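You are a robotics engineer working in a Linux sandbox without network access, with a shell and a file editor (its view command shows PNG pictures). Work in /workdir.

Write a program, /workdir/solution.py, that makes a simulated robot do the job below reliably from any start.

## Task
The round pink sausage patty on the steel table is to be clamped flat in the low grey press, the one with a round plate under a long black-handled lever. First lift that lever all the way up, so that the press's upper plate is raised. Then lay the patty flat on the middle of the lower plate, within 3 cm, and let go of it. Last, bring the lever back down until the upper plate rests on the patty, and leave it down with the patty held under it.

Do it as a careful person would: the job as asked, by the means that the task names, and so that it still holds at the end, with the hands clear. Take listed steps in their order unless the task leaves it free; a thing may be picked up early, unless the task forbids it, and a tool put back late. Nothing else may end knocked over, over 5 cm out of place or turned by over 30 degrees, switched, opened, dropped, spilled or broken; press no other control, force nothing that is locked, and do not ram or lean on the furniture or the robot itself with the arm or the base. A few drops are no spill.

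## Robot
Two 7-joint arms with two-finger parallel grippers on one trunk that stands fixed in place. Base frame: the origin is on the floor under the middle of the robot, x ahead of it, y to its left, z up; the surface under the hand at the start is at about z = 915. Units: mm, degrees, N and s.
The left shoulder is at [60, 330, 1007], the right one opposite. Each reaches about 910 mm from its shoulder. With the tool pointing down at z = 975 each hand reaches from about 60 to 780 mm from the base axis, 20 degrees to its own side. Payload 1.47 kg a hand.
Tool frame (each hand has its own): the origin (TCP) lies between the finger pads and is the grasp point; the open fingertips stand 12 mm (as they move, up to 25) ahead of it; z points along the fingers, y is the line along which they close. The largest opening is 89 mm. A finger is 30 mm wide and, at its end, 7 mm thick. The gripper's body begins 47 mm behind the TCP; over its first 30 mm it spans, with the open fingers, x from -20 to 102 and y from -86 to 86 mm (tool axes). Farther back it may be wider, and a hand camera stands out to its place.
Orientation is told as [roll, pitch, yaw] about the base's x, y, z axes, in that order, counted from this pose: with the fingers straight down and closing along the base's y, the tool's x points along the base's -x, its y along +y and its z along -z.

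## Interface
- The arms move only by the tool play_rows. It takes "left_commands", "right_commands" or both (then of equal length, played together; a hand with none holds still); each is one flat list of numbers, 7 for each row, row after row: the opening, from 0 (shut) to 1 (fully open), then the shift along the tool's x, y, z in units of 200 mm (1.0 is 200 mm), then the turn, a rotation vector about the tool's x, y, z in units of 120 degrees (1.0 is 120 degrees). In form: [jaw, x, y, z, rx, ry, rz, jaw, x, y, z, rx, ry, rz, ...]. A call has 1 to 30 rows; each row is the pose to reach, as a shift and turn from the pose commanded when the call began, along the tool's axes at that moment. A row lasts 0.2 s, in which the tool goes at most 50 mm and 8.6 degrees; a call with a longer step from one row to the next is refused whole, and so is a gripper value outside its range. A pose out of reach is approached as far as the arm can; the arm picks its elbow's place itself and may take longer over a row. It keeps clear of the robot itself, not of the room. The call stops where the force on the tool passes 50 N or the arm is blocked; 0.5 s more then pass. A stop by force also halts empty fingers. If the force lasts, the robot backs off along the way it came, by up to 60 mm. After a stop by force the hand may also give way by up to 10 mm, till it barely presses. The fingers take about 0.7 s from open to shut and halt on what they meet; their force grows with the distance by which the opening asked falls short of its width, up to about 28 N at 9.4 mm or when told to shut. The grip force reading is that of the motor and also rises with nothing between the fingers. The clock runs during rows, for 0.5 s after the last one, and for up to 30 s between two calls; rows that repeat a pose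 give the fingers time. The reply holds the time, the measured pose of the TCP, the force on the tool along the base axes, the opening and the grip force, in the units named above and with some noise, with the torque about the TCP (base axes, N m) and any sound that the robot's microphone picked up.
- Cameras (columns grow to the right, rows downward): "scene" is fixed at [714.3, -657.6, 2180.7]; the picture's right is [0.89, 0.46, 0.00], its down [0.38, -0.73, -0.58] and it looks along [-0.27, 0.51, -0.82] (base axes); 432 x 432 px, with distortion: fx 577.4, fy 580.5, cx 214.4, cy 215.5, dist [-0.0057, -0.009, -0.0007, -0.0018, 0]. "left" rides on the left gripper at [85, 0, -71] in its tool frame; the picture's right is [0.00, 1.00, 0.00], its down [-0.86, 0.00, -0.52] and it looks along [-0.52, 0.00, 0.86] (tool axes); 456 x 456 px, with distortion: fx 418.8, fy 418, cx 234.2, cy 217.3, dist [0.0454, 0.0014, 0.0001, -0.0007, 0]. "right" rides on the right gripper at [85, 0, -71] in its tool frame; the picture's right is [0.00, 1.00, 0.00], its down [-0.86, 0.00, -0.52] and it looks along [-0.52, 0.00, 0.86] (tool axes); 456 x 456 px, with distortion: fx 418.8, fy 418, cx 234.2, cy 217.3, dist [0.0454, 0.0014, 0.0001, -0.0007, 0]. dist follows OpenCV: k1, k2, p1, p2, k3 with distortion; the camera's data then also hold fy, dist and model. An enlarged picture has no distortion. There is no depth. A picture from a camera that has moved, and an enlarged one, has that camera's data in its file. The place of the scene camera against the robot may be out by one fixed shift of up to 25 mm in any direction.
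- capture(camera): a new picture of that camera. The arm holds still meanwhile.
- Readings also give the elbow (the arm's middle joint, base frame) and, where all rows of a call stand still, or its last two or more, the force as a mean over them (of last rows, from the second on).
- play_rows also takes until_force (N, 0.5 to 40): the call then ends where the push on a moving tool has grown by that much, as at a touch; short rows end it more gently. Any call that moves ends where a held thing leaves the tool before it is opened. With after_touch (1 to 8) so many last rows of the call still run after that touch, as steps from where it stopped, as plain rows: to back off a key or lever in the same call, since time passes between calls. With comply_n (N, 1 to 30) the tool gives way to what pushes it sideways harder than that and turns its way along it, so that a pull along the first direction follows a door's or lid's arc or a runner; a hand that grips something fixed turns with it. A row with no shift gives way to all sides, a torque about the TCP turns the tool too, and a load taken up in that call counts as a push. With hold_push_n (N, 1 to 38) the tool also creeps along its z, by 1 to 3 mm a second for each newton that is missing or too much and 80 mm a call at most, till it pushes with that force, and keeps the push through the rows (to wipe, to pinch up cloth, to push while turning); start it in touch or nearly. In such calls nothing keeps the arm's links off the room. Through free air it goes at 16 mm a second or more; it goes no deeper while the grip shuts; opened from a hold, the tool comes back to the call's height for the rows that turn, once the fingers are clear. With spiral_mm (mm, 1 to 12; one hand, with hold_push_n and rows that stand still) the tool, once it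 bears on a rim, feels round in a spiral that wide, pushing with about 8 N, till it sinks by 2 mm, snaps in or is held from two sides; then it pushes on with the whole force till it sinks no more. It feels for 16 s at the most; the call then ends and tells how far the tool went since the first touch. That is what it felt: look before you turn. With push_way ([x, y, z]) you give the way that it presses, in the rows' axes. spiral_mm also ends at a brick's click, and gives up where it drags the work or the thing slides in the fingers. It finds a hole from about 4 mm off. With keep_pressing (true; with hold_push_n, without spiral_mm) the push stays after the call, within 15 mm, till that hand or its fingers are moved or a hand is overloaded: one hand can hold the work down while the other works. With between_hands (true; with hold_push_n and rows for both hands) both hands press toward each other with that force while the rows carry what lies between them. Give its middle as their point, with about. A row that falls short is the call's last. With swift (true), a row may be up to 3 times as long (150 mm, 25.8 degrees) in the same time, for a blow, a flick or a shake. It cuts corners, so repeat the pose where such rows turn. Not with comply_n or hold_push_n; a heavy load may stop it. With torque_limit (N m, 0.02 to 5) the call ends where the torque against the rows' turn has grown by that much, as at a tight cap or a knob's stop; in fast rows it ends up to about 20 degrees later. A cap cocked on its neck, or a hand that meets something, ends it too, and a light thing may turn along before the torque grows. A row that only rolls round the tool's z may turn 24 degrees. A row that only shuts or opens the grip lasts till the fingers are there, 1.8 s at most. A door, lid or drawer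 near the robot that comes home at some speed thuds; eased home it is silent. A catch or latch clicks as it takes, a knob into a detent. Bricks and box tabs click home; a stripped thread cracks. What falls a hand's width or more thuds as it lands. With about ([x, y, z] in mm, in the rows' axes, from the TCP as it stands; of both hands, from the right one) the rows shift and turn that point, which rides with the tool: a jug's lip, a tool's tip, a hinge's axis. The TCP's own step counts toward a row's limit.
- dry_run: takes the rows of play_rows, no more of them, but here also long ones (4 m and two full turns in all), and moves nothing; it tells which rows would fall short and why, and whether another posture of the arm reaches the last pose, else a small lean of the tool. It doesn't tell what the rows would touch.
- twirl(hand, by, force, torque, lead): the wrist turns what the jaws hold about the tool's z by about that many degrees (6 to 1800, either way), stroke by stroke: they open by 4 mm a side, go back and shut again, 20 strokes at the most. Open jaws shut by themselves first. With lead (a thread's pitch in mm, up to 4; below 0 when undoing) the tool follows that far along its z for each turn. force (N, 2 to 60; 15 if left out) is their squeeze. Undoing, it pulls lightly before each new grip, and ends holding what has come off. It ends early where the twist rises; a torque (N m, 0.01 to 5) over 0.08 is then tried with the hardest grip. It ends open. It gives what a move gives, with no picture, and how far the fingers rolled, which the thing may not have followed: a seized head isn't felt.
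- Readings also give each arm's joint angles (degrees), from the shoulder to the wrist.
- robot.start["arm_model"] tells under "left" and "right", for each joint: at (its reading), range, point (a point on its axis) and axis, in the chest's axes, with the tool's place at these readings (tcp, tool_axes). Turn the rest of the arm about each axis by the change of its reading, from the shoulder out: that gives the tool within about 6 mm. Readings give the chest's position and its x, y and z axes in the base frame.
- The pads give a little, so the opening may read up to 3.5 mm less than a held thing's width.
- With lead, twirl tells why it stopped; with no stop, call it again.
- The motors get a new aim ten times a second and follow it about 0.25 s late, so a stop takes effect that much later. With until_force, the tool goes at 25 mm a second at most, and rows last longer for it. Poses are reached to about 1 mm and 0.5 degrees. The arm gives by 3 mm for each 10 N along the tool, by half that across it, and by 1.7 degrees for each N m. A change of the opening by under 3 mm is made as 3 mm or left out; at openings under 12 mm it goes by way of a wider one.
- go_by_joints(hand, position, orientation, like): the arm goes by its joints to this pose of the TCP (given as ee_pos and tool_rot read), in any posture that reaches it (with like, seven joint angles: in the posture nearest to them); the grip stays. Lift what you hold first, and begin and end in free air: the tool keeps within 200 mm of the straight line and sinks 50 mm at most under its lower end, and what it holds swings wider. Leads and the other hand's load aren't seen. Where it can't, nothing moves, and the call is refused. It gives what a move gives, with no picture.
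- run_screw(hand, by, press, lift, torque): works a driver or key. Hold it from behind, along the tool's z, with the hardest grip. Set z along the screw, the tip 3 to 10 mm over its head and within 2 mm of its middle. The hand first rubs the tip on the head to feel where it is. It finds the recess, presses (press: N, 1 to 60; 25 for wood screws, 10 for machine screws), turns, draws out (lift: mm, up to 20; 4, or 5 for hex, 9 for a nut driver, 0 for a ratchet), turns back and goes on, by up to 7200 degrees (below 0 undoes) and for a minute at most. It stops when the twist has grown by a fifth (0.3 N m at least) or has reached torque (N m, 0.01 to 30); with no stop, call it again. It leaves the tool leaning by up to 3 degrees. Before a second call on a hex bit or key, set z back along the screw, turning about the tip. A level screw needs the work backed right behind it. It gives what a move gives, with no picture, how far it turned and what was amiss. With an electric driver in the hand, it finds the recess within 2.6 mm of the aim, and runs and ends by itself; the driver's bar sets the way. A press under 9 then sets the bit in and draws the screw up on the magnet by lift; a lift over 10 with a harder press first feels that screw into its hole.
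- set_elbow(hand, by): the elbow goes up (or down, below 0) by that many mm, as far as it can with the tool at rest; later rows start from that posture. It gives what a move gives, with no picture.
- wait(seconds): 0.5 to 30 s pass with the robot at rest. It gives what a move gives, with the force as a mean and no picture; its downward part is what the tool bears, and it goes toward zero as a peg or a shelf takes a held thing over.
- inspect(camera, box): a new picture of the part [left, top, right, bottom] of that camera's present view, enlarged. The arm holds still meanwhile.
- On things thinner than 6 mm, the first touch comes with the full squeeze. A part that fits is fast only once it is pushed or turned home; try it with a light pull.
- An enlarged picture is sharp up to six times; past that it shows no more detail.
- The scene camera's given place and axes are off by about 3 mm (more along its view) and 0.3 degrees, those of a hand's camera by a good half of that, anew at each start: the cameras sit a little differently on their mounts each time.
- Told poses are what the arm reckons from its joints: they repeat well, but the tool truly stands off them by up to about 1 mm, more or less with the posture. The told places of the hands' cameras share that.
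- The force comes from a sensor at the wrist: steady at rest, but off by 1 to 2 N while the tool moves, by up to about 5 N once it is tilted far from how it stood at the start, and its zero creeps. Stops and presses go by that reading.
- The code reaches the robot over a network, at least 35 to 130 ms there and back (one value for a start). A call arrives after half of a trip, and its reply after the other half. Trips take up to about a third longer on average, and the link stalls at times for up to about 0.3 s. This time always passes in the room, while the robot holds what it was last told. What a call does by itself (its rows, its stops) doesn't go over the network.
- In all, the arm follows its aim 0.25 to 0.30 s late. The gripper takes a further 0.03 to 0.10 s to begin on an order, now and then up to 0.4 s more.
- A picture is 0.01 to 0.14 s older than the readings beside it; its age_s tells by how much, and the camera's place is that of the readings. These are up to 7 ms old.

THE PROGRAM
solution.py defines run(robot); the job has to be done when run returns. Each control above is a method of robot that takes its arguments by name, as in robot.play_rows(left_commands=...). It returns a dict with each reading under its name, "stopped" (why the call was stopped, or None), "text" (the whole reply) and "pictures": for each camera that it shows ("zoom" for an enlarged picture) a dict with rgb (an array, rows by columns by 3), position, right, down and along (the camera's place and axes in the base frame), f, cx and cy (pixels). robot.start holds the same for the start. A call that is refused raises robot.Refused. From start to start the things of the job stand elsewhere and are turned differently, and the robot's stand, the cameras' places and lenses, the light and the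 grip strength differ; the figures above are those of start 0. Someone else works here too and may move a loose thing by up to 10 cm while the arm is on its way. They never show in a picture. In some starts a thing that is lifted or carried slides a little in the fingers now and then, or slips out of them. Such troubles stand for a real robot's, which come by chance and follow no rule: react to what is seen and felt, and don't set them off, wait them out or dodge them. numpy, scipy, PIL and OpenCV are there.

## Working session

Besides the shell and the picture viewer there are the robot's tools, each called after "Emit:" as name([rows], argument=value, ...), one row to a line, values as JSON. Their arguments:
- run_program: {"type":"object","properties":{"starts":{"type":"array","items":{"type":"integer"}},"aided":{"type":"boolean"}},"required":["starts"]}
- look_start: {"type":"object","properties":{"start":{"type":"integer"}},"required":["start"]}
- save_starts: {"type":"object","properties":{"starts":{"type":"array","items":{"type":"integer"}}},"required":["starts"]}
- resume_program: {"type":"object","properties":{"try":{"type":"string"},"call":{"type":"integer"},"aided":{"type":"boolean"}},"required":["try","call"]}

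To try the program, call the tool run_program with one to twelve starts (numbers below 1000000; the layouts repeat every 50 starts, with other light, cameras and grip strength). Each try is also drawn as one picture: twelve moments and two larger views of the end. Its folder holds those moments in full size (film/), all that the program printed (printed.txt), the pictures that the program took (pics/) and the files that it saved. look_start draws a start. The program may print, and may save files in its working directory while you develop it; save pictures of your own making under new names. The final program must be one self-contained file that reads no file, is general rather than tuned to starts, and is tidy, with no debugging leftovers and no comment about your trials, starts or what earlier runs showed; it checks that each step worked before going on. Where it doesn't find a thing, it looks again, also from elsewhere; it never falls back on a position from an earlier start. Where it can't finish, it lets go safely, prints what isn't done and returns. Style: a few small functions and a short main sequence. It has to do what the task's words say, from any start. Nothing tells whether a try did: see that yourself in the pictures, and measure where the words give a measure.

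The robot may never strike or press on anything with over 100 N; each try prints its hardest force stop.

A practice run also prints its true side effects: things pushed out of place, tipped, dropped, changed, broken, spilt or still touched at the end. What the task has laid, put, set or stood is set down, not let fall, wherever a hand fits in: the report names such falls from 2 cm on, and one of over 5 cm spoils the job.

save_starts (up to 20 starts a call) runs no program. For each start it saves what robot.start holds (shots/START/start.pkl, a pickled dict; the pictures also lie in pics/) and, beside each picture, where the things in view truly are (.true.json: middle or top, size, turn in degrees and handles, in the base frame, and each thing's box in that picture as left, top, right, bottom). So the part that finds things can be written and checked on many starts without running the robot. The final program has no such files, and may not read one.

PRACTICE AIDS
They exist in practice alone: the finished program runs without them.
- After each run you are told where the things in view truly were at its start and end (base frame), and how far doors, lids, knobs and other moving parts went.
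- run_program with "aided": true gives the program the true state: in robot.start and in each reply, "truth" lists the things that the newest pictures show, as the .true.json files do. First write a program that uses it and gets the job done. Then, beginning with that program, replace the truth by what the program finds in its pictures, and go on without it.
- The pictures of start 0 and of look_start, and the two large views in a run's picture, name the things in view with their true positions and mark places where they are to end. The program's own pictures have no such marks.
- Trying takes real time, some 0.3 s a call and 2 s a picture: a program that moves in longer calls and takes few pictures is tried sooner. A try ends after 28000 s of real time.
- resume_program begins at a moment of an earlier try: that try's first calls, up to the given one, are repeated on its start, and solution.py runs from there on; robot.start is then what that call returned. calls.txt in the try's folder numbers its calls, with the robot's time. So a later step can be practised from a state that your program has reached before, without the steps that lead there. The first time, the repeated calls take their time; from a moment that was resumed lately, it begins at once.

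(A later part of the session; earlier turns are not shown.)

```bash
cd /workdir && cat build.sh && wc -l src/*.py dev/log.py && cat src/a_model.py src/b_vision.py
```

```text
#!/bin/sh
cd /workdir; cat src/a_model.py src/b_vision.py src/c_plan.py src/d_move.py src/e_job.py > solution.py
[ "$1" = final ] || cat dev/log.py >> solution.py
python3 -c "import ast;ast.parse(open('solution.py').read())"
  271 src/a_model.py
  176 src/b_vision.py
  169 src/c_plan.py
  103 src/d_move.py
  241 src/e_job.py
   41 dev/log.py
 1001 total
"""Raise the press's lever, lay the patty on the lower plate and clamp it there.

Lengths are in mm and angles in degrees. The press's own frame has its origin on the floor
under the hinge: u runs toward the handle, v along the hinge and z up.
"""
from collections import namedtuple

import cv2
import numpy as np
from scipy.ndimage import map_coordinates
from scipy.spatial.transform import Rotation

HANDS = ("left", "right")
OTHER = {"left": "right", "right": "left"}
TOOL_DOWN = np.diag([-1.0, 1.0, -1.0])
UP = np.array([0.0, 0.0, 1.0])
CAMERA_PLACE = np.array([85.0, 0.0, -71.0])
CAMERA_AXES = np.array([[0, 1, 0], [-0.857, 0, -0.516], [-0.516, 0, 0.857]])
JAW_OPEN, JAW_CLEAR, JAW_CAGE, JAW_PATTY = 89.0, 56.0, 30.0, 71.5
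PAD_MIDDLE = 6.0
PARKED = np.array([0.0, -55.0, 0.0, 80.0, 0.0, 135.0, 0.0])

TABLE, BASE_TOP = 915.0, 925.0
WORK_MIDDLE = np.array([520.0, 0.0, TABLE])
PLATE, PLATE_RADIUS = np.array([80.0, 0.0, 930.0]), 72.0
HINGE = np.array([0.0, 0.0, 962.0])
LEVER_REST, LEVER_UP, LEVER_ON_PATTY = 5.0, 100.0, 1.0
BAR_END, HANDLE_BEND, HANDLE_LENGTH, HANDLE_RADIUS = 233.0, 13.0, 130.0, 11.8
PATTY_RADIUS, PATTY_HEIGHT, FRUIT_RADIUS = 36.5, 13.0, 37.0
LOOKOUTS = [(20, -200), (-130, -380), (220, -170), (180, 130), (-100, 130), (240, -450), (-230, -120)]

rng = np.random.default_rng(0)


class Trouble(Exception):
    """A step that could not be done."""


# ---------------------------------------------------------------- shapes

def turn(axis, degrees):
    """Rotation matrices about "x", "y" or "z", one for each angle."""
    angles = np.asarray(degrees, float)
    vectors = np.radians(angles).reshape(-1, 1) * np.eye(3)["xyz".index(axis)]
    return Rotation.from_rotvec(vectors).as_matrix().reshape(angles.shape + (3, 3))


def spin(rotation):
    """The rotation vector of a rotation matrix."""
    return Rotation.from_matrix(rotation).as_rotvec(degrees=True)


def unit(vectors):
    return vectors / np.linalg.norm(vectors, axis=-1, keepdims=True)


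def block(u, v, z):
    """A solid is its middle, half sizes, slope and rounding; this one spans three ranges."""
    low, high = np.transpose([u, v, z])
    return (*(low + high) / 2, *(high - low) / 2, 0, 0)


def rod(a, b, radius, half_width=0):
    """A rounded solid from a to b, which have the same v."""
    along = np.subtract(b, a)
    slope = np.arctan2(along[2], along[0])
    return (*np.add(a, b) / 2, np.linalg.norm(along) / 2, half_width, 0, slope, radius)


TABLE_TOP = block((-385, 320), (-1500, 640), (700, TABLE))
BASES = [block((-42, 171), (v - 75, v + 75), (TABLE, BASE_TOP)) for v in (0, -420, 341)]
BENCH = BASES + [
    # the press's hinge
    block((-32, 16), (-33, 33), (925, 979)),
    # the citrus press
    block((-28, 28), (-452, -388), (925, 1152)),
    block((28, 142), (-470, -370), (1035, 1086)),
    rod((12, -420, 1175), (-2, -420, 1245), 14, 26),
    rod((0, -420, 1132), (-45, -420, 1375), 15),
    rod((-45, -420, 1375), (-95, -420, 1490), 17),
    # the can opener
    block((-30, 10), (320, 362), (925, 1255)),
    block((-35, 122), (303, 378), (1105, 1172)),
    block((35, 66), (312, 450), (1172, 1345)),
    # the tray, the tins, the glass, and the appliances past the citrus press
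    block((-356, -120), (-285, 45), (915, 940)),
    block((-275, -205), (-235, -5), (940, 958)),
    block((-340, -160), (330, 560), (915, 1040)),
    block((180, 260), (-630, -550), (915, 1002)),
    block((-385, -290), (-1500, -450), (915, 1050)),
    block((-290, 0), (-1500, -600), (915, 1400)),
    block((0, 320), (-1500, -640), (915, 1000)),
]


def on_lever(angle, along, above=0.0, v=0.0):
    """The place, in the press's frame, of a point that rides on the lever."""
    c, s = np.cos(np.radians(angle)), np.sin(np.radians(angle))
    parts = np.broadcast_arrays(along * c - above * s, v, along * s + above * c)
    return HINGE + np.stack(parts, -1)


def on_handle(angle, along):
    bend = np.radians(HANDLE_BEND)
    return on_lever(angle, BAR_END + along * np.cos(bend), along * np.sin(bend))


def lever_solids(angle):
    return [rod(HINGE, on_handle(angle, 0), 11, 3),
            rod(on_handle(angle, 0), on_handle(angle, HANDLE_LENGTH - 6), HANDLE_RADIUS),
            rod(on_lever(angle, 47, -14), on_lever(angle, 113, -14), 8, 33)]


def distance(points, solids):
    """How far each point is from the nearest solid, up to 120 mm."""
    u, v, z = points.reshape(-1, 3).T.astype(np.float32, order="C")
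    low, high = np.array([[w.min(), w.max()] for w in (u, v, z)]).T
    nearest = np.full(len(u), 120, np.float32)
    for solid in np.array(solids, np.float32):
        middle, half, slope, rounding = solid[:3], solid[3:6], solid[6], solid[7]
        span = (np.linalg.norm(half) if slope else half) + rounding + 120
        if (middle - span > high).any() or (middle + span < low).any():
            continue
        du, dv, dz = u - middle[0], v - middle[1], z - middle[2]
        if slope:
            du, dz = du * np.cos(slope) + dz * np.sin(slope), dz * np.cos(slope) - du * np.sin(slope)
        out = [np.maximum(np.abs(d) - h, 0) for d, h in zip((du, dv, dz), half)]
        nearest = np.minimum(nearest, np.sqrt(out[0] ** 2 + out[1] ** 2 + out[2] ** 2) - rounding)
    return nearest.reshape(points.shape[:-1])


class Press:
    """Where the press stands, and what is known to lie around it."""

    def __init__(self, x, y, yaw):
        self.stand = np.array([x, y, yaw])
        self.origin, self.axes = np.array([x, y, 0.0]), turn("z", yaw)
        self.angle, self.fruit, self.patty, self.doubt = LEVER_REST, [], None, 0

    def to_base(self, points):
        return self.origin + np.asarray(points) @ self.axes.T

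    def to_own(self, points):
        return (np.asarray(points) - self.origin) @ self.axes

    def solids(self, angle=None):
        fruit = [rod(p, p, FRUIT_RADIUS + 2) for p in map(self.to_own, self.fruit)]
        patty = [] if self.patty is None else [(*self.to_own(self.patty), *[PATTY_RADIUS] * 2, PATTY_HEIGHT, 0, 0)]
        return BENCH + fruit + patty + lever_solids(self.angle if angle is None else angle)


# ---------------------------------------------------------------- the robot's body

# link, place from the shoulder with all joints at zero (y counts outward), radius
ARM_BALLS = np.array([
    (0, 0, 0, -200, 58), (0, 0, 0, -110, 58), (1, 0, 0, -20, 62), (2, 0, -78, 10, 52),
    (2, 0, -72, 100, 52), (2, 0, 0, 130, 52), (2, 0, 0, 190, 52), (3, 25, 0, 245, 56),
    (3, 52, 0, 293, 58), (4, 45, 62, 300, 52), (4, 0, 55, 375, 52), (4, -25, 0, 410, 50),
    (5, -25, 0, 475, 48), (5, -25, 15, 535, 52), (5, -25, 35, 590, 52), (5, -25, 30, 635, 56),
    (6, -35, -10, 635, 50), (6, -70, 0, 635, 48), (6, -101, 0, 612, 42), (6, -101, 0, 665, 42)], float)
FINGER_BALLS = 14


def fingertip(opening):
    """How far the fingertips stand ahead of the TCP."""
    return np.sqrt(55 ** 2 - (opening / 2 - 9) ** 2) - 30


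def hand_balls(opening):
    """Balls that cover the gripper, fingers first: place, radius and the gap each should keep."""
    half, tip = opening / 2, fingertip(opening)
    fingers = [(x, half + 3.5, tip - 4.5, 4.5, 7) for x in (-11, 0, 11)]
    fingers += [(x, half + 7, tip - back, 8.5, 7) for x in (-7.5, 7.5) for back in (17, 31)]
    body = [(0, half + out, tip - back, 13, 15) for out, back in ((14, 47), (26, 62), (36, 76))]
    body += [(0, 28, -68, 26, 18), (0, 22, -100, 33, 18), (0, 12, -135, 39, 18)]
    middle = [(0, 0, -68, 24, 18), (0, 0, -170, 48, 20), (-42, 0, -93, 22, 15),
              (-42, 0, -110, 22, 15), (93, 0, -82, 21, 18), (65, 0, -105, 12, 18)]
    mirror = np.array([1, -1, 1, 1, 1])
    return np.vstack([fingers, fingers * mirror, body, body * mirror, middle])


def carried(points, place, axes):
    """Points of the tool's frame in the base frame, for many poses at once."""
    return place[..., None, :] + points @ np.swapaxes(axes, -1, -2)


class Arm:
    """Kinematics of one arm, for many postures at once."""

    def __init__(self, start, hand):
        model = start["arm_model"][hand]
        chest, origin = np.array(start["chest axes"]), np.array(start["chest position"])
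        self.at, self.limits = np.array(model["at"]), np.array(model["range"]).T
        self.points = np.array(model["point"]) @ chest + origin
        self.axes = unit(np.array(model["axis"]) @ chest)
        self.tcp = np.array(model["tcp"]) @ chest + origin
        self.tool = Rotation.from_matrix((np.array(model["tool_axes"]) @ chest).T).as_matrix()
        self.shoulder = self.points[0]
        self.link = ARM_BALLS[:, 0].astype(int)
        upright = self.shoulder + ARM_BALLS[:, 1:4] * [1, np.sign(self.shoulder[1]), 1]
        turns, shifts = (part[0, self.link] for part in self.links(np.zeros((1, 7))))
        self.ball_places = np.einsum("bji,bj->bi", turns, upright - shifts)

    def links(self, q):
        """Each link's turn and shift from where it was at the start."""
        turns, shifts = [np.tile(np.eye(3), (len(q), 1, 1))], [np.zeros((len(q), 3))]
        for point, axis, angle in zip(self.points, self.axes, np.radians(q - self.at).T):
            cross, angle = np.cross(np.eye(3), axis), angle[:, None, None]
            joint = np.eye(3) + np.sin(angle) * cross + (1 - np.cos(angle)) * (cross @ cross)
            turns.append(turns[-1] @ joint)
            shifts.append(shifts[-1] + (turns[-2] - turns[-1]) @ point)
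        return np.stack(turns, 1), np.stack(shifts, 1)

    def pose(self, q):
        """The tool's place and axes, and the places of the balls that cover the arm."""
        turns, shifts = self.links(q)
        balls = np.einsum("nbij,bj->nbi", turns[:, self.link], self.ball_places) + shifts[:, self.link]
        return turns[:, 7] @ self.tcp + shifts[:, 7], turns[:, 7] @ self.tool, balls

    def solve(self, q, place, axes, rounds):
        """Postures that reach the poses with the least joint motion from q, and how far they miss."""
        for _ in range(rounds):
            turns, shifts = self.links(q)
            tcp, tool = turns[:, 7] @ self.tcp + shifts[:, 7], turns[:, 7] @ self.tool
            points = np.einsum("njab,jb->nja", turns[:, :7], self.points) + shifts[:, :7]
            spins = np.einsum("njab,jb->nja", turns[:, :7], self.axes)
            effect = np.concatenate([np.cross(spins, tcp[:, None] - points) / 300, spins], 2)
            error = np.c_[(place - tcp) / 300, np.cross(tool, axes, axis=1).sum(2) / 2]
            weight = np.swapaxes(effect, 1, 2) @ effect + 1e-3 * np.eye(6)
            step = np.degrees(effect @ np.linalg.solve(weight, error[..., None]))[..., 0]
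            q = np.clip(q + step / np.maximum(1, np.abs(step).max(1, keepdims=True) / 30), *self.limits)
        return q, np.linalg.norm(place - tcp, axis=1) + 100 * np.linalg.norm(tool - axes, axis=(1, 2))

    def spare_reach(self, place, axes):
        """How much farther the wrist could be stretched at these poses."""
        offset = place - 247 * axes[..., 2] - self.shoulder
        along = (offset * axes[..., 2]).sum(-1)
        across = np.sqrt(np.maximum((offset ** 2).sum(-1) - along ** 2, 0))
        return 646 - np.hypot(along, across - 76)


class Space:
    """What one arm has to keep clear of. Room is 1 where all gaps are as wide as wanted, 0 at a touch."""

    def __init__(self, press, arm, other, other_q, opening, least_gap=0.0):
        self.press, self.arm, self.hand = press, arm, hand_balls(opening)
        self.gaps, self.fingers_may_graze = np.maximum(self.hand[:, 4], least_gap), not least_gap
        place, axes, balls = other.pose(other_q[None])
        hand = carried(np.array([[0, 0, -40], [0, 0, -130], [80, 0, -85]]), place, axes)
        places = press.to_own(np.r_[balls[0], hand[0]])
        self.robot = [rod(p, p, r) for p, r in zip(places, np.r_[ARM_BALLS[:, 4], 90, 65, 35])]
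        self.robot += [rod(*press.to_own([[0, 0, 700], [0, 0, 1600]]), 32),
                       rod(*press.to_own([[0, 0, 1660], [0, 0, 1900]]), 130)]

    def hand_room(self, place, axes, angle=None):
        balls = self.press.to_own(carried(self.hand[:, :3], place, axes))
        table = distance(balls, [TABLE_TOP])
        table[:, :FINGER_BALLS] += 10 * self.fingers_may_graze
        gaps = np.minimum(table, distance(balls, self.press.solids(angle) + self.robot))
        return ((gaps - self.hand[:, 3]) / self.gaps).min(1)

    def arm_room(self, q, angle=None):
        place, axes, balls = self.arm.pose(q)
        moving, radius = balls[:, 3:], ARM_BALLS[3:, 4]
        gaps = distance(self.press.to_own(moving), self.press.solids(angle) + self.robot + [TABLE_TOP])
        x, y, z = np.moveaxis(moving, -1, 0)
        gaps = np.minimum.reduce([gaps, x + 330, 780 - np.abs(y), z - 760]) - radius
        body = self.hand[FINGER_BALLS - 1:]
        apart = np.linalg.norm(carried(body[:, :3], place, axes)[:, :, None] - balls[:, None, :14], axis=3)
        own = (apart - body[:, 3, None] - ARM_BALLS[:14, 4]).min((1, 2))
        return np.minimum(gaps.min(1), own) / 40


# ---------------------------------------------------------------- seeing

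def project(picture, points):
    """Row and column at which a picture shows points of the base frame."""
    frame = np.array([picture["right"], picture["down"], picture["along"]])
    x, y, depth = np.moveaxis((points - picture["position"]) @ frame.T, -1, 0)
    x, y = x / np.maximum(depth, 1), y / np.maximum(depth, 1)
    k1, k2, p1, p2 = picture.get("dist", np.zeros(4))[:4]
    square = np.minimum(x * x + y * y, 1)
    gain = 1 + (k1 + k2 * square) * square + 2 * (p1 * y + p2 * x)
    return np.array([picture["cy"] + picture.get("fy", picture["f"]) * (y * gain + p1 * square),
                     picture["cx"] + picture["f"] * (x * gain + p2 * square)])


def sample(image, pixels):
    return map_coordinates(image, pixels, order=1)


def blur(image, picture, place, size):
    """The image smoothed over a length that is measured at the given place."""
    pixels = size * picture["f"] / np.linalg.norm(place - picture["position"])
    return cv2.GaussianBlur(image, (0, 0), max(pixels, 0.7))


def brightness(picture):
    return np.log(picture["rgb"].max(2).astype(np.float32) + 20)


def pinkness(picture):
    red, green, blue = np.moveaxis(picture["rgb"].astype(np.float32), 2, 0)
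    not_orange = np.minimum((red - green - 1.3 * (green - blue)) / 10, (blue - 0.35 * red) / 10)
    return ((red - green) / (red + 40) / 0.2).clip(0, 1) * not_orange.clip(0, 1)


def orangeness(picture):
    red, green, blue = np.moveaxis(picture["rgb"].astype(np.float32), 2, 0)
    return ((red - blue) / (red + 40) / 0.3 - 1).clip(0, 1) * (green > blue)


def grid(*ranges):
    return np.stack(np.meshgrid(*ranges, indexing="ij"), -1).reshape(-1, len(ranges))


def ring(radius, count):
    return turn("z", np.arange(count) * 360 / count) @ [radius, 0, 0]


def posed(stands, points):
    """Points of the press's frame in the base frame, for rows of the press's x, y and yaw."""
    return carried(points, stands * [1, 1, 0], turn("z", stands[:, 2]))


def edge_match(picture, image, places, ways):
    """How well the image's edges run along the given ways at these places."""
    pixels = project(picture, places)
    along = project(picture, places + unit(ways)) - pixels
    along /= np.maximum(np.hypot(*along), 1e-6)
    slope = [sample(part, pixels) for part in np.gradient(image)]
    across = np.abs(slope[0] * along[1] - slope[1] * along[0])
    lengthwise = np.abs(slope[0] * along[0] + slope[1] * along[1])
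    return (np.sqrt(across) - np.sqrt(lengthwise)).mean(-1)


def rod_match(picture, image, axis):
    """How well the image shows both sides of a part of the lever, given as points on its axis."""
    way = axis[..., -1:, :] - axis[..., :1, :]
    across = HANDLE_RADIUS * unit(np.cross(way, axis - picture["position"]))
    return edge_match(picture, image, np.concatenate([axis + across, axis - across], -2), way)


def lever_axes(angle):
    return on_lever(angle, np.linspace(50, 220, 8)), on_handle(angle, np.linspace(10, 120, 8))


def press_match(picture, image, stands):
    """How well the image shows the closed press at each stand; every part of it has to show."""
    corners = np.array([[-41, -74.5, 0], [169, -74.5, 0], [169, 74.5, 0], [-41, 74.5, 0]]) + BASE_TOP * UP
    sides = np.roll(corners, 1, 0) - corners
    outline = (corners + np.linspace(0.07, 0.93, 8)[:, None, None] * sides).reshape(-1, 3)
    rim, turned = ring(PLATE_RADIUS, 24), stands * [0, 0, 1]
    parts = [edge_match(picture, image, posed(stands, outline), posed(turned, np.tile(sides, (8, 1)))),
             edge_match(picture, image, posed(stands, PLATE + rim), posed(turned, np.cross(UP, rim)))]
    parts += [rod_match(picture, image, posed(stands, axis)) for axis in lever_axes(LEVER_REST)]
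    return np.sqrt(np.maximum(parts, 0)).mean(0) ** 2


def press_guesses(picture):
    """Stands at which a dark handle would lie at the end of a brighter bar."""
    handle = on_handle(LEVER_REST, np.array([65, 15, 115]))
    bar = on_lever(LEVER_REST, np.array([218, 170, 120, 60]), 8)
    image = blur(brightness(picture), picture, WORK_MIDDLE, 3)
    spots = grid(np.arange(50, 1150, 6), np.arange(-600, 600, 6), [handle[0, 2]])
    level = sample(image, project(picture, spots))
    spots = spots[(level > 0) & (level < np.percentile(level[level > 0], 45))]
    found = []
    for yaw in np.arange(0, 360, 1.5):
        shifts = (np.r_[handle, bar] - handle[0]) @ turn("z", yaw).T
        level = sample(image, project(picture, spots[:, None] + shifts))
        contrast = np.minimum(np.median(level[:, 3:], 1) - level[:, :3].max(1), level[:, 3] - level[:, 1])
        hinges = spots[(contrast > 0.65) & (level.min(1) > 0), :2] - turn("z", yaw)[:2, 0] * handle[0, 0]
        hinges = hinges[(hinges[:, 0] > 250) & (np.hypot(*hinges.T) < 950)]
        found.append(np.c_[hinges, np.full(len(hinges), yaw)])
    return np.concatenate(found)


def fit_press(picture, stands):
    """The press that matches best at or near the given stands, or None if it doesn't show."""
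    if not len(stands):
        return None
    for size in (4, 4, 2.5, 2.5, 1.5, 1, 1):
        image = blur(brightness(picture), picture, WORK_MIDDLE, size)
        batches = np.array_split(stands, len(stands) // 2000 + 1)
        match = np.concatenate([press_match(picture, image, batch) for batch in batches])
        best = stands[np.argsort(-match)[:12]]
        steps = rng.normal(0, 0.6 * size, (480, 3)) * [1, 1, 0.3]
        steps[:, :2] -= 120 * np.radians(steps[:, 2:]) * turn("z", best[0, 2])[:2, 1]
        stands = np.r_[best, np.tile(best, (40, 1)) + steps]
    return Press(*best[0]) if match.max() > 0.13 else None


def lever_angle(picture, press):
    """The angle at which a picture shows the lever, or None."""
    angles = np.arange(-4, 108, 0.5)
    image = blur(brightness(picture), picture, WORK_MIDDLE, 2.5)
    bar, handle = (press.to_base(axis) for axis in lever_axes(angles[:, None]))
    light, dark = (np.median(sample(image, project(picture, axis)), 1) for axis in (bar, handle))
    match = (rod_match(picture, image, bar) + rod_match(picture, image, handle)) * (light > dark) * (dark > 0)
    return angles[match.argmax()] if match.max() > 0.2 else None


def disc_steps(picture, image, centres, radius, height, width):
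    """How far the image steps down along the outline of a disc that stands at each centre."""
    out = ring(1, 36)
    far_side = (picture["position"] - centres) @ out.T < radius
    rim = centres[:, None] + radius * out + height * far_side[..., None] * UP
    deep, inner, outer = (sample(image, project(picture, rim + d * out)) for d in (-14, -width, width))
    return (np.minimum(inner, deep + 0.15) - outer).clip(0.05, 0.7)


def find_disc(picture, image, centres, radius, height):
    """The best place for a disc, at or near the given centres, and the share of its outline that shows."""
    fill = sample(blur(image, picture, centres.mean(0), 15), project(picture, centres))
    centres = centres[fill >= min(0.1, fill.max())]
    for width in (5, 3, 2, 2):
        smooth = blur(image, picture, centres.mean(0), width / 2)
        best = centres[disc_steps(picture, smooth, centres, radius, height, width).sum(1).argmax()]
        centres = best + grid(*[np.linspace(-1, 1, 13) * width] * 2, [0])
    return best, (disc_steps(picture, smooth, best[None], radius, height, 4) > 0.3).mean()


def on_bench(press, step):
    """Places on the table, and on the press's base and lower plate, within the arms' reach."""
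    own = grid(np.arange(-370, 310, step), np.arange(-640, 640, step), [TABLE])
    own[distance(own + UP, BASES) == 0, 2] = BASE_TOP
    own[np.linalg.norm((own - PLATE)[:, :2], axis=1) < PLATE_RADIUS, 2] = PLATE[2]
    places = press.to_base(own)
    return places[places[:, 0] < 950]


def find_patty(picture, places, least=0.5):
    """The middle of the patty's underside, if the picture shows it at or near one of the places."""
    place, shown = find_disc(picture, pinkness(picture), places, PATTY_RADIUS, PATTY_HEIGHT)
    return place if shown >= least else None


def note_fruit(picture, press):
    """Enter the orange halves among the press's surroundings, as far as the picture shows them."""
    places, image = on_bench(press, 4), orangeness(picture)
    for _ in range(3):
        place, shown = find_disc(picture, image, places, FRUIT_RADIUS, FRUIT_RADIUS / 3)
        places = places[np.linalg.norm(places - place, axis=1) > 1.8 * FRUIT_RADIUS]
        sight = place + np.arange(5, 700, 10)[:, None] * unit(picture["position"] - place)
        if shown > 0.5 and distance(press.to_own(sight), BENCH).min() > 4:
            press.fruit = [old for old in press.fruit if np.linalg.norm(old - place) > FRUIT_RADIUS] + [place]
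```

```bash
cd /workdir && cat src/c_plan.py src/d_move.py
```

```text
# ---------------------------------------------------------------- planning

# Each task turns rows of choices (numbers from 0 to 1) into ways: tool poses, the lever's angle
# at each of them, the room that only the task can judge, and a cost.
Ways = namedtuple("Ways", "places axes angles room cost")
Plan = namedtuple("Plan", "score room hand choice q places axes")


def between(low, high, share):
    return low + (high - low) * share


def rate(space, ways, q, rounds):
    """Follow each way from the posture nearest to q: the least room on it, and its first posture."""
    arm, room, first = space.arm, ways.room.copy(), None
    for k, angle in enumerate(ways.angles):
        live = np.flatnonzero(room > 0)
        if not len(live):
            break
        solved, miss = arm.solve(q[live], ways.places[live, k], ways.axes[live, k], 5 if k else rounds)
        jump = np.abs(solved - q[live]).max(1) * (k > 0)
        spare = np.minimum(solved - arm.limits[0], arm.limits[1] - solved).min(1)
        room[live] = np.minimum.reduce([room[live], space.arm_room(solved, angle), (spare - 10) / 14,
                                        (4 - miss) / 2, (60 - jump) / 20])
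        q = q.copy()
        q[live] = solved
        first = q if first is None else first
    return room, q if first is None else first


def screen(space, ways):
    """The ways, with the room that the gripper and the arm's length leave on each."""
    room = np.minimum(ways.room, space.arm.spare_reach(ways.places, ways.axes).min(1) / 20).clip(max=1)
    for k, angle in enumerate(ways.angles):
        live = np.flatnonzero(room > 0)
        if len(live):
            room[live] = np.minimum(room[live], space.hand_room(ways.places[live, k], ways.axes[live, k], angle))
    return ways._replace(room=room)


def search(hand, space, task, size, q_now, tries):
    """The best way found for one hand: random choices first, then choices near the best ones."""
    choices, seeds, found = rng.random((tries, size)), None, []
    for spread in (0.12, 0.06, 0.03, None):
        ways = screen(space, task(choices))
        merit = ways.room - ways.cost + rng.random(len(choices)) * 0.25 - 9 * (ways.room <= 0)
        picks = np.repeat(np.argsort(-merit)[:100 if seeds is None else 50], 5)
        q = rng.uniform([-80, -50, -70, 40, -120, 0, -150], [80, 50, 70, 140, 120, 140, 150], (len(picks), 7))
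        if seeds is not None:
            q = seeds[picks] + rng.normal(0, 10, q.shape)
        tried = Ways(ways.places[picks], ways.axes[picks], ways.angles, ways.room[picks], ways.cost[picks])
        room, q = rate(space, tried, q, 22 if seeds is None else 10)
        score = room - tried.cost - np.abs(q - q_now).sum(1) / 4000 - 9 * (room <= 0)
        found += [Plan(score[i], room[i], hand, choices[picks[i]], q[i], tried.places[i], tried.axes[i])
                  for i in np.argsort(-score)[:8]]
        found = sorted(found, key=lambda plan: -plan.score)[:8]
        if spread:
            choices = np.repeat([plan.choice for plan in found], 40, 0)
            choices = (choices + rng.normal(0, spread, choices.shape)).clip(0, 1)
            seeds = np.repeat([plan.q for plan in found], 40, 0)
    return found[0]


def joint_route(space, q_from, q_to, straight):
    """Corner postures of a short and free path between two postures, or None."""
    def rooms(q):
        place, axes, _ = space.arm.pose(q)
        return np.minimum(space.hand_room(place, axes), space.arm_room(q)), place

    shares = np.linspace(0, 3, 46)
    blend = np.maximum(0, 1 - np.abs(shares[:, None] - np.arange(4)))
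    ends = rooms(np.array([q_from, q_to]))[0]
    wanted = np.minimum(1.3, np.minimum(ends[0] + 1.5 * shares, ends[1] + 1.5 * (3 - shares)) - 0.15)
    best = np.linspace(q_from, q_to, 4)[None]
    if not straight:
        best[0, 1:3] += rng.normal(0, 15, (2, 7))
    for spread in (0, 15, 35, 20, 50, 25, 15, 35, 10, 15, 6, 10, 4):
        routes = np.tile(best, (12 if spread else 1, 1, 1))
        routes[len(best):, 1:3] += rng.normal(0, spread, (len(routes) - len(best), 2, 7))
        routes[:, 1:3] = routes[:, 1:3].clip(space.arm.limits[0] + 12, space.arm.limits[1] - 12)
        room, place = rooms((blend @ routes).reshape(-1, 7))
        room, place = room.reshape(len(routes), -1), place.reshape(len(routes), -1, 3)
        short = np.maximum(wanted - room, 0)
        length = np.linalg.norm(np.diff(place, axis=1), axis=2).sum(1) + np.abs(np.diff(routes, axis=1)).sum((1, 2))
        order = np.argsort((short + 4 * short ** 2).sum(1) + length / 1000)
        best = routes[order[:8]]
        if not spread and not short.any():
            break
    return best[0] if (room[order[0]] >= np.minimum(wanted, 0.5) - 0.1).all() else None


def split_route(corners):
    """Postures along a route, near enough to each other for the arm to keep to it."""
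    return np.concatenate([np.linspace(a, b, int(np.abs(b - a).max() / 35) + 2)[1:]
                           for a, b in zip(corners, corners[1:])])


def view_task(press, target):
    """Ways to point a hand's camera at a place from above."""
    def task(choices):
        heading, lean, roll, far = choices.T
        camera = turn("z", 360 * heading) @ turn("y", 40 * lean) @ turn("z", 360 * roll) @ TOOL_DOWN
        axes = camera @ Rotation.from_matrix(CAMERA_AXES).as_matrix()
        places = target - between(360, 460, far)[:, None] * camera[:, :, 2] - axes @ CAMERA_PLACE
        return Ways(places[:, None], axes[:, None], [press.angle], np.ones(len(choices)), 0.3 * lean + 0.1 * far)
    return task


def cage_poses(press, choices, angles, shares):
    """Tool poses with one finger on each face of the handle, at these angles of the lever."""
    side, flip, along, slant_a, slant_b, roll_a, roll_b = choices.T[..., None]
    slant = between(-60, 60, between(slant_a, slant_b, shares))
    roll = between(-32, 32, between(roll_a, roll_b, shares))
    crosswise = turn("x", 90 + 180 * (side > 0.5)) @ turn("z", 180 * (flip > 0.5))
    axes = press.axes @ turn("y", -angles - HANDLE_BEND) @ turn("x", roll) @ turn("z", slant) @ crosswise
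    places = press.to_base(on_handle(angles, between(28, HANDLE_LENGTH - 30, along)))
    return places - PAD_MIDDLE * axes[..., 2], axes


def lever_task(press, goal):
    """Ways to come up to the handle, swing it to the goal angle and leave it."""
    shares = np.r_[0, 0, np.linspace(0, 1, 11), 1, 1]
    back = np.r_[90, 45, np.zeros(11), 45, 90]
    angles = between(press.angle, goal, shares)

    def task(choices):
        places, axes = cage_poses(press, choices, angles, shares)
        rolls = (2 * choices[:, 5:7] - 1) ** 2
        slants = (2 * choices[:, 3:5] - 1) ** 2
        cost = 0.5 * (1 - choices[:, 2]) + 0.2 * rolls.sum(1) + 0.08 * slants.sum(1)
        return Ways(places - back[:, None] * axes[..., 2], axes, angles, np.ones(len(choices)), cost)
    return task


def pinch_offset(tilt):
    """Where the TCP stands from the middle of the patty's underside, before the tool's yaw."""
    lean = np.radians(np.maximum(np.abs(tilt), 0.01))
    toward = np.where(tilt < 0, -1.0, 1.0)
    overlap = (np.minimum(9 / np.tan(lean), 30 * np.cos(lean)) - 9 * np.tan(lean)) / 2
    corner = np.stack([-15 * toward, 0 * tilt, np.full_like(tilt, fingertip(2 * PATTY_RADIUS))], -1)
    rest = np.stack([toward * overlap, 0 * tilt, np.full_like(tilt, 2.0)], -1)
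    return rest - np.einsum("nij,nj->ni", turn("y", tilt) @ TOOL_DOWN, corner)


HOVER, NEAR, GRASP, LIFTED, OVER, LAID, AWAY = 0, 1, 2, 3, 11, 12, 14


def patty_task(press, patty, goal):
    """Ways to pinch the patty by its rim, carry it flat and low to the goal, and leave it."""
    shares = np.r_[0, 0, 0, np.linspace(0, 1, 9), 1, 1, 1]
    back = np.r_[85, 35, np.zeros(11), 40, 85]
    rim = turn("z", np.arange(0, 360, 30)) @ [PATTY_RADIUS - 5, 0, 6]

    def task(choices):
        tilt, yaw, swing, high, bow_x, bow_y = choices.T
        tilt, swing = between(-52, 52, tilt), between(-130, 130, swing)
        bow = np.c_[between(-170, 170, bow_x), between(-170, 170, bow_y), 0 * high]
        track = between(patty, goal, shares[:, None]) + bow[:, None] * (4 * shares * (1 - shares))[:, None]
        track[:, LIFTED:OVER + 1, 2] = TABLE + between(27, 47, high)[:, None]
        heading = turn("z", between(-200, 200, yaw)[:, None] + swing[:, None] * shares)
        axes = heading @ (turn("y", tilt) @ TOOL_DOWN)[:, None]
        places = track + np.einsum("ntij,nj->nti", heading, pinch_offset(tilt)) - back[:, None] * axes[..., 2]
        load = press.to_own(track[:, LIFTED + 1:OVER, None] + rim)
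        room = (distance(load, press.solids()).min((1, 2)) - 6) / 8
        cost = 0.4 * (tilt / 50) ** 2 + 0.1 * (swing / 130) ** 2 + 0.12 * high + np.linalg.norm(bow, axis=1) / 1500
        return Ways(places, axes, [press.angle] * len(shares), room, cost)
    return task


# ---------------------------------------------------------------- moving

class Body:
    """The robot, with its latest readings and the opening that each hand was last told."""

    def __init__(self, robot):
        self.robot, self.readings = robot, robot.start
        self.arms = {hand: Arm(robot.start, hand) for hand in HANDS}
        self.jaw = {hand: JAW_OPEN for hand in HANDS}
        self.scene_shift = np.zeros(3)

    def read(self, hand, name):
        return np.array(self.readings[f"{hand}_{name}"], float)

    def pose(self, hand):
        turned = Rotation.from_euler("xyz", self.read(hand, "tool_rot"), degrees=True)
        return self.read(hand, "ee_pos"), turned.as_matrix() @ TOOL_DOWN

    def picture(self, camera):
        picture = dict(self.robot.capture(camera=camera)["pictures"][camera])
        picture["position"] = np.array(picture["position"]) + self.scene_shift * (camera == "scene")
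        return picture

    def space(self, press, hand, opening, least_gap=0.0, other_q=PARKED):
        return Space(press, self.arms[hand], self.arms[OTHER[hand]], other_q, opening, least_gap)

    def play(self, hand, poses, **options):
        """Play one row for each pose, counted from where the hand is measured; True unless stopped."""
        place, axes = self.pose(hand)
        rows = [np.r_[self.jaw[hand] / JAW_OPEN, (p - place) @ axes / 200, spin(axes.T @ a) / 120] for p, a in poses]
        self.readings = self.robot.play_rows(**{f"{hand}_commands": np.ravel(rows).tolist()}, **options)
        return not self.readings["stopped"]

    def follow(self, hand, places, axes, pace, **options):
        """Move through the poses, by at most pace mm a row; True unless stopped."""
        poses = [self.pose(hand)]
        for place, turned in zip(np.reshape(places, (-1, 3)), np.reshape(axes, (-1, 3, 3))):
            start, start_axes = poses[-1]
            twist = spin(start_axes.T @ turned)
            count = int(max(np.linalg.norm(place - start) / pace, np.linalg.norm(twist) / min(pace / 3, 6))) + 1
            poses += [(between(start, place, share),
                       start_axes @ Rotation.from_rotvec(twist * share, degrees=True).as_matrix())
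                      for share in np.arange(1, count + 1) / count]
        return all(self.play(hand, poses[k:k + 30], **options) for k in range(1, len(poses), 30))

    def draw_back(self, hand):
        """Leave a place the way the fingers point from."""
        place, axes = self.pose(hand)
        return self.follow(hand, place - 85 * axes[:, 2], axes, 15, until_force=15)

    def grip(self, hand, opening):
        """Move the fingers and tell the opening at which they halt."""
        if opening != self.jaw[hand]:
            self.jaw[hand] = opening
            self.play(hand, [self.pose(hand)] * 3)
        return self.read(hand, "opening")

    def go(self, hand, q):
        """One short move by the joints; True unless it is refused or stopped."""
        place, axes, _ = self.arms[hand].pose(q[None])
        orientation = Rotation.from_matrix(axes[0] @ TOOL_DOWN).as_euler("xyz", degrees=True)
        try:
            self.readings = self.robot.go_by_joints(hand=hand, position=place[0].tolist(),
                                                    orientation=orientation.tolist(), like=q.tolist())
        except self.robot.Refused:
            return False
        return not self.readings["stopped"]

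    def travel(self, press, hand, goal):
        """Take the empty hand to a posture, by a route that keeps clear of everything known."""
        for attempt in range(5):
            q = self.read(hand, "joint angles")
            if np.abs(q - goal).max() < 1:
                return
            other_q = self.read(OTHER[hand], "joint angles")
            space = self.space(press, hand, self.jaw[hand], 35 + press.doubt, other_q)
            corners = joint_route(space, q, goal, straight=attempt == 0)
            if corners is not None and all(self.go(hand, stop) for stop in split_route(corners)):
                return
        raise Trouble(f"the {hand} arm found no free way")

    def park(self, press, hands=HANDS):
        for hand in hands:
            if np.abs(self.read(hand, "joint angles") - PARKED).max() > 10:
                self.travel(press, hand, PARKED)

    def plan(self, press, task, size, opening, least_gap=0.0):
        """The better of the two hands' plans for a task, or None."""
        for tries in (4000, 16000):
            plans = [search(hand, self.space(press, hand, opening, least_gap), task, size,
                            self.read(hand, "joint angles"), tries) for hand in HANDS]
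            best = max(plans, key=lambda plan: plan.score)
            if best.room > 0.6:
                break
        return best if best.room > 0.15 else None

    def take_up(self, press, plan, opening):
        """Go to the first pose of a plan, with the other arm out of the way."""
        self.park(press, [OTHER[plan.hand]])
        self.grip(plan.hand, opening)
        self.travel(press, plan.hand, plan.q)
```

```bash
cd /workdir && cat src/e_job.py dev/log.py
```

```text
# ---------------------------------------------------------------- the job

def look_at(body, press, place):
    """A hand camera's picture of a place, or None where no hand gets there."""
    plan = body.plan(press, view_task(press, place), 4, JAW_OPEN, 45 + press.doubt)
    if plan is None:
        return None
    body.take_up(press, plan, JAW_OPEN)
    return body.picture(plan.hand)


def press_pictures(body):
    """Pictures in which to search for the press: as the robot stands, then with the arms drawn back."""
    yield body.picture("scene")
    yield from (body.picture(hand) for hand in HANDS)
    body.park(Press(5000, 0, 0))
    yield body.picture("scene")
    yield from (body.picture(hand) for hand in HANDS)


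def locate_press(body):
    """Find the press from afar, measure it from nearby, and correct the scene camera's place by it."""
    for picture in press_pictures(body):
        rough = fit_press(picture, press_guesses(picture))
        if rough is not None:
            break
    else:
        raise Trouble("the press was not found")
    rough.doubt = 25
    for along in (150, 90, 200):
        picture = look_at(body, rough, rough.to_base(on_lever(0, along)))
        press = picture and fit_press(picture, rough.stand + rng.uniform(-1, 1, (8000, 3)) * [45, 45, 4])
        if press is not None:
            note_fruit(picture, press)
            body.park(press)
            picture = body.picture("scene")
            from_afar = fit_press(picture, press.stand + rng.uniform(-1, 1, (8000, 3)) * [45, 45, 3])
            if from_afar is not None:
                body.scene_shift = press.to_base(PLATE) - from_afar.to_base(PLATE)
            picture["position"] += body.scene_shift
            note_fruit(picture, press)
            press.patty = find_patty(picture, on_bench(press, 4))
            return press
    raise Trouble("the press could not be measured")


def held_angle(body, press, hand, way):
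    """The lever's angle, from the pose of the hand whose trailing finger pushes the handle."""
    place, axes = body.pose(hand)
    u, _, z = press.to_own(place + PAD_MIDDLE * axes[:, 2]) - HINGE
    radius, slack = np.hypot(u, z), body.read(hand, "opening") / 2 - HANDLE_RADIUS
    lead = (radius - BAR_END) * np.sin(np.radians(HANDLE_BEND)) + way * slack
    return np.degrees(np.arctan2(z, u) - lead / radius)


def feel_end(body, press, hand, way):
    """Push the lever on by half degrees; True once the force rises above that of the hinge's friction."""
    hinge, step = press.to_base(HINGE), press.axes @ turn("y", -0.5 * way) @ press.axes.T
    forces = [body.read(hand, "force")]
    for _ in range(22):
        place, axes = body.pose(hand)
        moved = body.follow(hand, hinge + step @ (place - hinge), step @ axes, 10)
        press.angle = held_angle(body, press, hand, way)
        forces.append(body.read(hand, "force"))
        rise = np.median(forces[:3], 0) - forces[-1]
        if not moved or (np.linalg.norm(rise) > 6.5 and rise @ unit(step @ (place - hinge) + hinge - place) > 3):
            return True
    return False


def swing_lever(body, press, plan, goal):
    """With a finger on each face of the handle, swing the lever till it bears; True if it was felt to."""
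    hand, start, way = plan.hand, press.angle, np.sign(goal - press.angle)

    def move(angles):
        shares = ((angles - start) / (goal - start)).clip(0, 1)
        return body.follow(hand, *cage_poses(press, plan.choice[None], angles, shares), 14)

    body.grip(hand, JAW_CAGE)
    stops = 0
    for stretch in [5] + [9] * 20:
        left = way * (goal - press.angle)
        if left < 5 or stops > 1:
            break
        stops += not move(press.angle + way * np.linspace(0, min(left - 3, stretch), 5)[1:])
        press.angle = held_angle(body, press, hand, way)
    bears = left < 5 and feel_end(body, press, hand, way)
    body.grip(hand, JAW_CLEAR)
    move(np.array([press.angle]))
    return bears


def work_lever(body, press, goal):
    """Take the handle between the fingers, swing the lever till it bears, and let go; True if it did."""
    plan = body.plan(press, lever_task(press, goal), 7, JAW_CLEAR)
    if plan is None:
        raise Trouble("no hand can reach the lever")
    hand = plan.hand
    body.take_up(press, plan, JAW_CLEAR)
    bears = (body.follow(hand, plan.places[1:3], plan.axes[1:3], 20, until_force=8)
             and body.grip(hand, HANDLE_RADIUS) > 1.5 * HANDLE_RADIUS
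             and swing_lever(body, press, plan, goal))
    body.grip(hand, JAW_CLEAR)
    body.draw_back(hand)
    body.park(press)
    return bears and abs(press.angle - goal) < 4


def set_lever(body, press, goal):
    """Bring the lever to its goal, and see that it stays there."""
    for _ in range(3):
        done = work_lever(body, press, goal)
        seen = lever_angle(body.picture("scene"), press)
        if done and (seen is None or abs(seen - press.angle) < 12):
            return
        if seen is not None and abs(seen - press.angle) >= 12:
            press.angle = seen
    raise Trouble("the lever did not get there")


def seek_patty(body, press, not_at):
    """Look for the patty with the scene camera, then over the table with the hands' cameras."""
    body.park(press)
    places = on_bench(press, 4)
    picture = body.picture("scene")
    note_fruit(picture, press)
    patty = find_patty(picture, places[np.linalg.norm(places - not_at, axis=1) > 30])
    for spot in LOOKOUTS:
        if patty is not None:
            return patty
        picture = look_at(body, press, press.to_base([*spot, TABLE]))
        patty = picture and find_patty(picture, places, 0.6)
    if patty is None:
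        raise Trouble("the patty was not found")
    return patty


def plan_carry(body, press, patty):
    """A plan that ends on the plate; failing that, on a free spot from which the plate can be served."""
    plate = press.to_base(PLATE)
    direct = body.plan(press, patty_task(press, patty, plate), 6, JAW_OPEN)
    if direct and direct.room > 0.5:
        return direct, plate
    spots = on_bench(press, 50)
    merit = distance(press.to_own(spots), press.solids()) - np.linalg.norm(spots - WORK_MIDDLE, axis=1) / 4
    for spot in spots[np.argsort(-merit)[:10:2]]:
        if np.linalg.norm(spot - patty) < 40:
            continue
        first = body.plan(press, patty_task(press, patty, spot), 6, JAW_OPEN)
        second = first and body.plan(press, patty_task(press, spot, plate), 6, JAW_OPEN)
        if second and min(first.room, second.room) > (direct.room + 0.1 if direct else 0):
            return first, spot
    if direct is None:
        raise Trouble("no hand can reach the patty")
    return direct, plate


def see_patty(body, press, hand, near):
    """Where a hand's camera shows the patty lying, near a place, or None."""
    places, picture = on_bench(press, 4), body.picture(hand)
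    return find_patty(picture, places[np.linalg.norm(places - near, axis=1) < 150])


def home_in(body, press, plan, patty, goal):
    """Come down toward the patty in two looks. Gives its place, and the plan if that still serves."""
    hand, space = plan.hand, body.space(press, plan.hand, JAW_OPEN)
    for stage in (NEAR, None):
        planned, patty = patty, see_patty(body, press, hand, patty)
        if patty is None or np.linalg.norm(patty - planned) > 20:
            return patty, None
        ways = screen(space, patty_task(press, patty, goal)(plan.choice[None]))
        if rate(space, ways, body.read(hand, "joint angles")[None], 10)[0][0] < min(0.4, plan.room / 2):
            return patty, None
        plan = plan._replace(places=ways.places[0])
        body.follow(hand, plan.places[NEAR], plan.axes[NEAR], 15)
    return patty, plan


def ease_down(body, hand, place, axes):
    """Move the last stretch slowly, and stop at a touch; tells how far short of the place that was."""
    body.follow(hand, place, axes, 2, until_force=4)
    return np.linalg.norm(body.pose(hand)[0] - place)


def held_patty(body, hand, expected):
    """Where the patty is seen between the fingers, or None."""
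    steps = np.arange(-24, 25, 3)
    return find_patty(body.picture(hand), expected + grid(steps, steps, [0]), 0.35)


def carry_patty(body, plan, patty, goal):
    """Pinch the patty, carry it to the goal and set it down; ends early where something is amiss."""
    hand, places, axes = plan.hand, plan.places, plan.axes
    body.follow(hand, between(places[NEAR], places[GRASP], 0.5), axes[GRASP], 5, until_force=4)
    if ease_down(body, hand, places[GRASP], axes[GRASP]) > 4 or body.grip(hand, JAW_PATTY) < JAW_PATTY + 0.7:
        return False
    if not (body.follow(hand, places[LIFTED], axes[LIFTED], 8)
            and body.follow(hand, places[LIFTED + 1:OVER + 1], axes[LIFTED + 1:OVER + 1], 20)):
        return False
    expected = goal + places[OVER] - places[LAID]
    held = held_patty(body, hand, expected)
    shift = 0 if held is None else expected - held
    body.follow(hand, places[OVER] + shift, axes[OVER], 8)
    ease_down(body, hand, places[LAID] + shift - 3 * UP, axes[LAID])
    return True


def lay_patty(body, press):
    """Get the patty onto the middle of the lower plate, and see it lying there."""
    plate, patty, missed_at = press.to_base(PLATE), None, np.zeros(3)
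    press.patty = None
    for _ in range(12):
        if patty is None:
            patty = seek_patty(body, press, missed_at)
        if np.linalg.norm(patty - plate) < 15:
            return
        plan, goal = plan_carry(body, press, patty)
        hand, missed_at = plan.hand, patty
        body.take_up(press, plan, JAW_OPEN)
        patty, fitted = home_in(body, press, plan, patty, goal)
        if fitted is None:
            body.follow(hand, plan.places[HOVER], plan.axes[HOVER], 15)
            continue
        carry_patty(body, fitted, patty, goal)
        body.grip(hand, JAW_OPEN)
        body.draw_back(hand)
        patty, missed_at = see_patty(body, press, hand, body.pose(hand)[0]), np.zeros(3)
    raise Trouble("the patty is not on the plate")


def run(robot):
    body = Body(robot)
    try:
        press = locate_press(body)
        set_lever(body, press, LEVER_UP)
        lay_patty(body, press)
        set_lever(body, press, LEVER_ON_PATTY)
    except Trouble as trouble:
        print("Not done:", trouble)


# ---- development logging
import time as _t
np.set_printoptions(suppress=True, precision=1, linewidth=200)
class _Log:
    def __init__(s, r): s.r, s.start, s.Refused, s.n = r, r.start, r.Refused, 0
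    def __getattr__(s, name):
        def call(**kw):
            s.n += 1
            try: L = getattr(s.r, name)(**kw)
            except s.r.Refused as e:
                print(f'#{s.n}', name, 'REFUSED', e, {k: np.round(v, 1) if isinstance(v, list) and len(v) < 9 else v for k, v in kw.items() if 'commands' not in k}); raise
            if name in ('capture', 'inspect'): print(f'#{s.n}', name, kw, *[(t['name'][-6:], t.get('now'), t['centre']) for t in L.get('truth', []) if t['name'] in ('tortilla press lever', 'sausage patty')]); return L
            h = kw.get('hand') or ('left' if 'left_commands' in kw else 'right')
            x = f"n{len(kw[h + '_commands']) // 7}" if name == 'play_rows' else 'dq%.0f' % np.abs(np.array(kw['like']) - L[h + '_joint angles']).max() if 'like' in kw else ''
            print(f'#{s.n}', name[:4], x, L['time_s'], h[0], L[h + '_ee_pos'], L[h + '_tool_rot'], 'F', L[h + '_force'], 'op', L[h + '_opening'], L[h + '_grip_force'], 'q', np.round(L[h + '_joint angles']).astype(int), (L['stopped'] or '')[:110], *[f"LEVER {t['now']}" for t in L.get('truth', []) if t['name'] == 'tortilla press lever'])
            if 'short' in L['text']: print('   TEXT', L['text'][:300])
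            return L
        return call
def _show(v):
    if isinstance(v, Press): return f'Press {v.stand} fruit {v.fruit}'
    if isinstance(v, Plan): return f'Plan {v.hand} score {v.score:.2f} room {v.room:.2f} choice {(v.choice * 100).round()} q {v.q.round()}'
    if isinstance(v, tuple): return '(' + ', '.join(map(_show, v)) + ')'
    return str(v)
def _trace(name, extra=None):
    f = globals()[name]
    def g(*a, **k):
        t = _t.process_time(); v = f(*a, **k)
        print('>>', name, _show(v), extra(*a) if extra else '', f'[{_t.process_time() - t:.1f}s]'); return v
    globals()[name] = g
for _n in 'fit_press lever_angle search find_patty plan_carry ease_down carry_patty'.split(): _trace(_n)
_trace('note_fruit', lambda p, press: press.fruit)
_trace('work_lever', lambda b, press, g: f'angle {press.angle:.1f}')
_fd = find_disc
def find_disc(pic, im, c, r, h):
    v = _fd(pic, im, c, r, h)
    if r == PATTY_RADIUS: print('   disc', v[0], round(v[1], 2))
    return v
_run = run
def run(robot): _run(_Log(robot))
```

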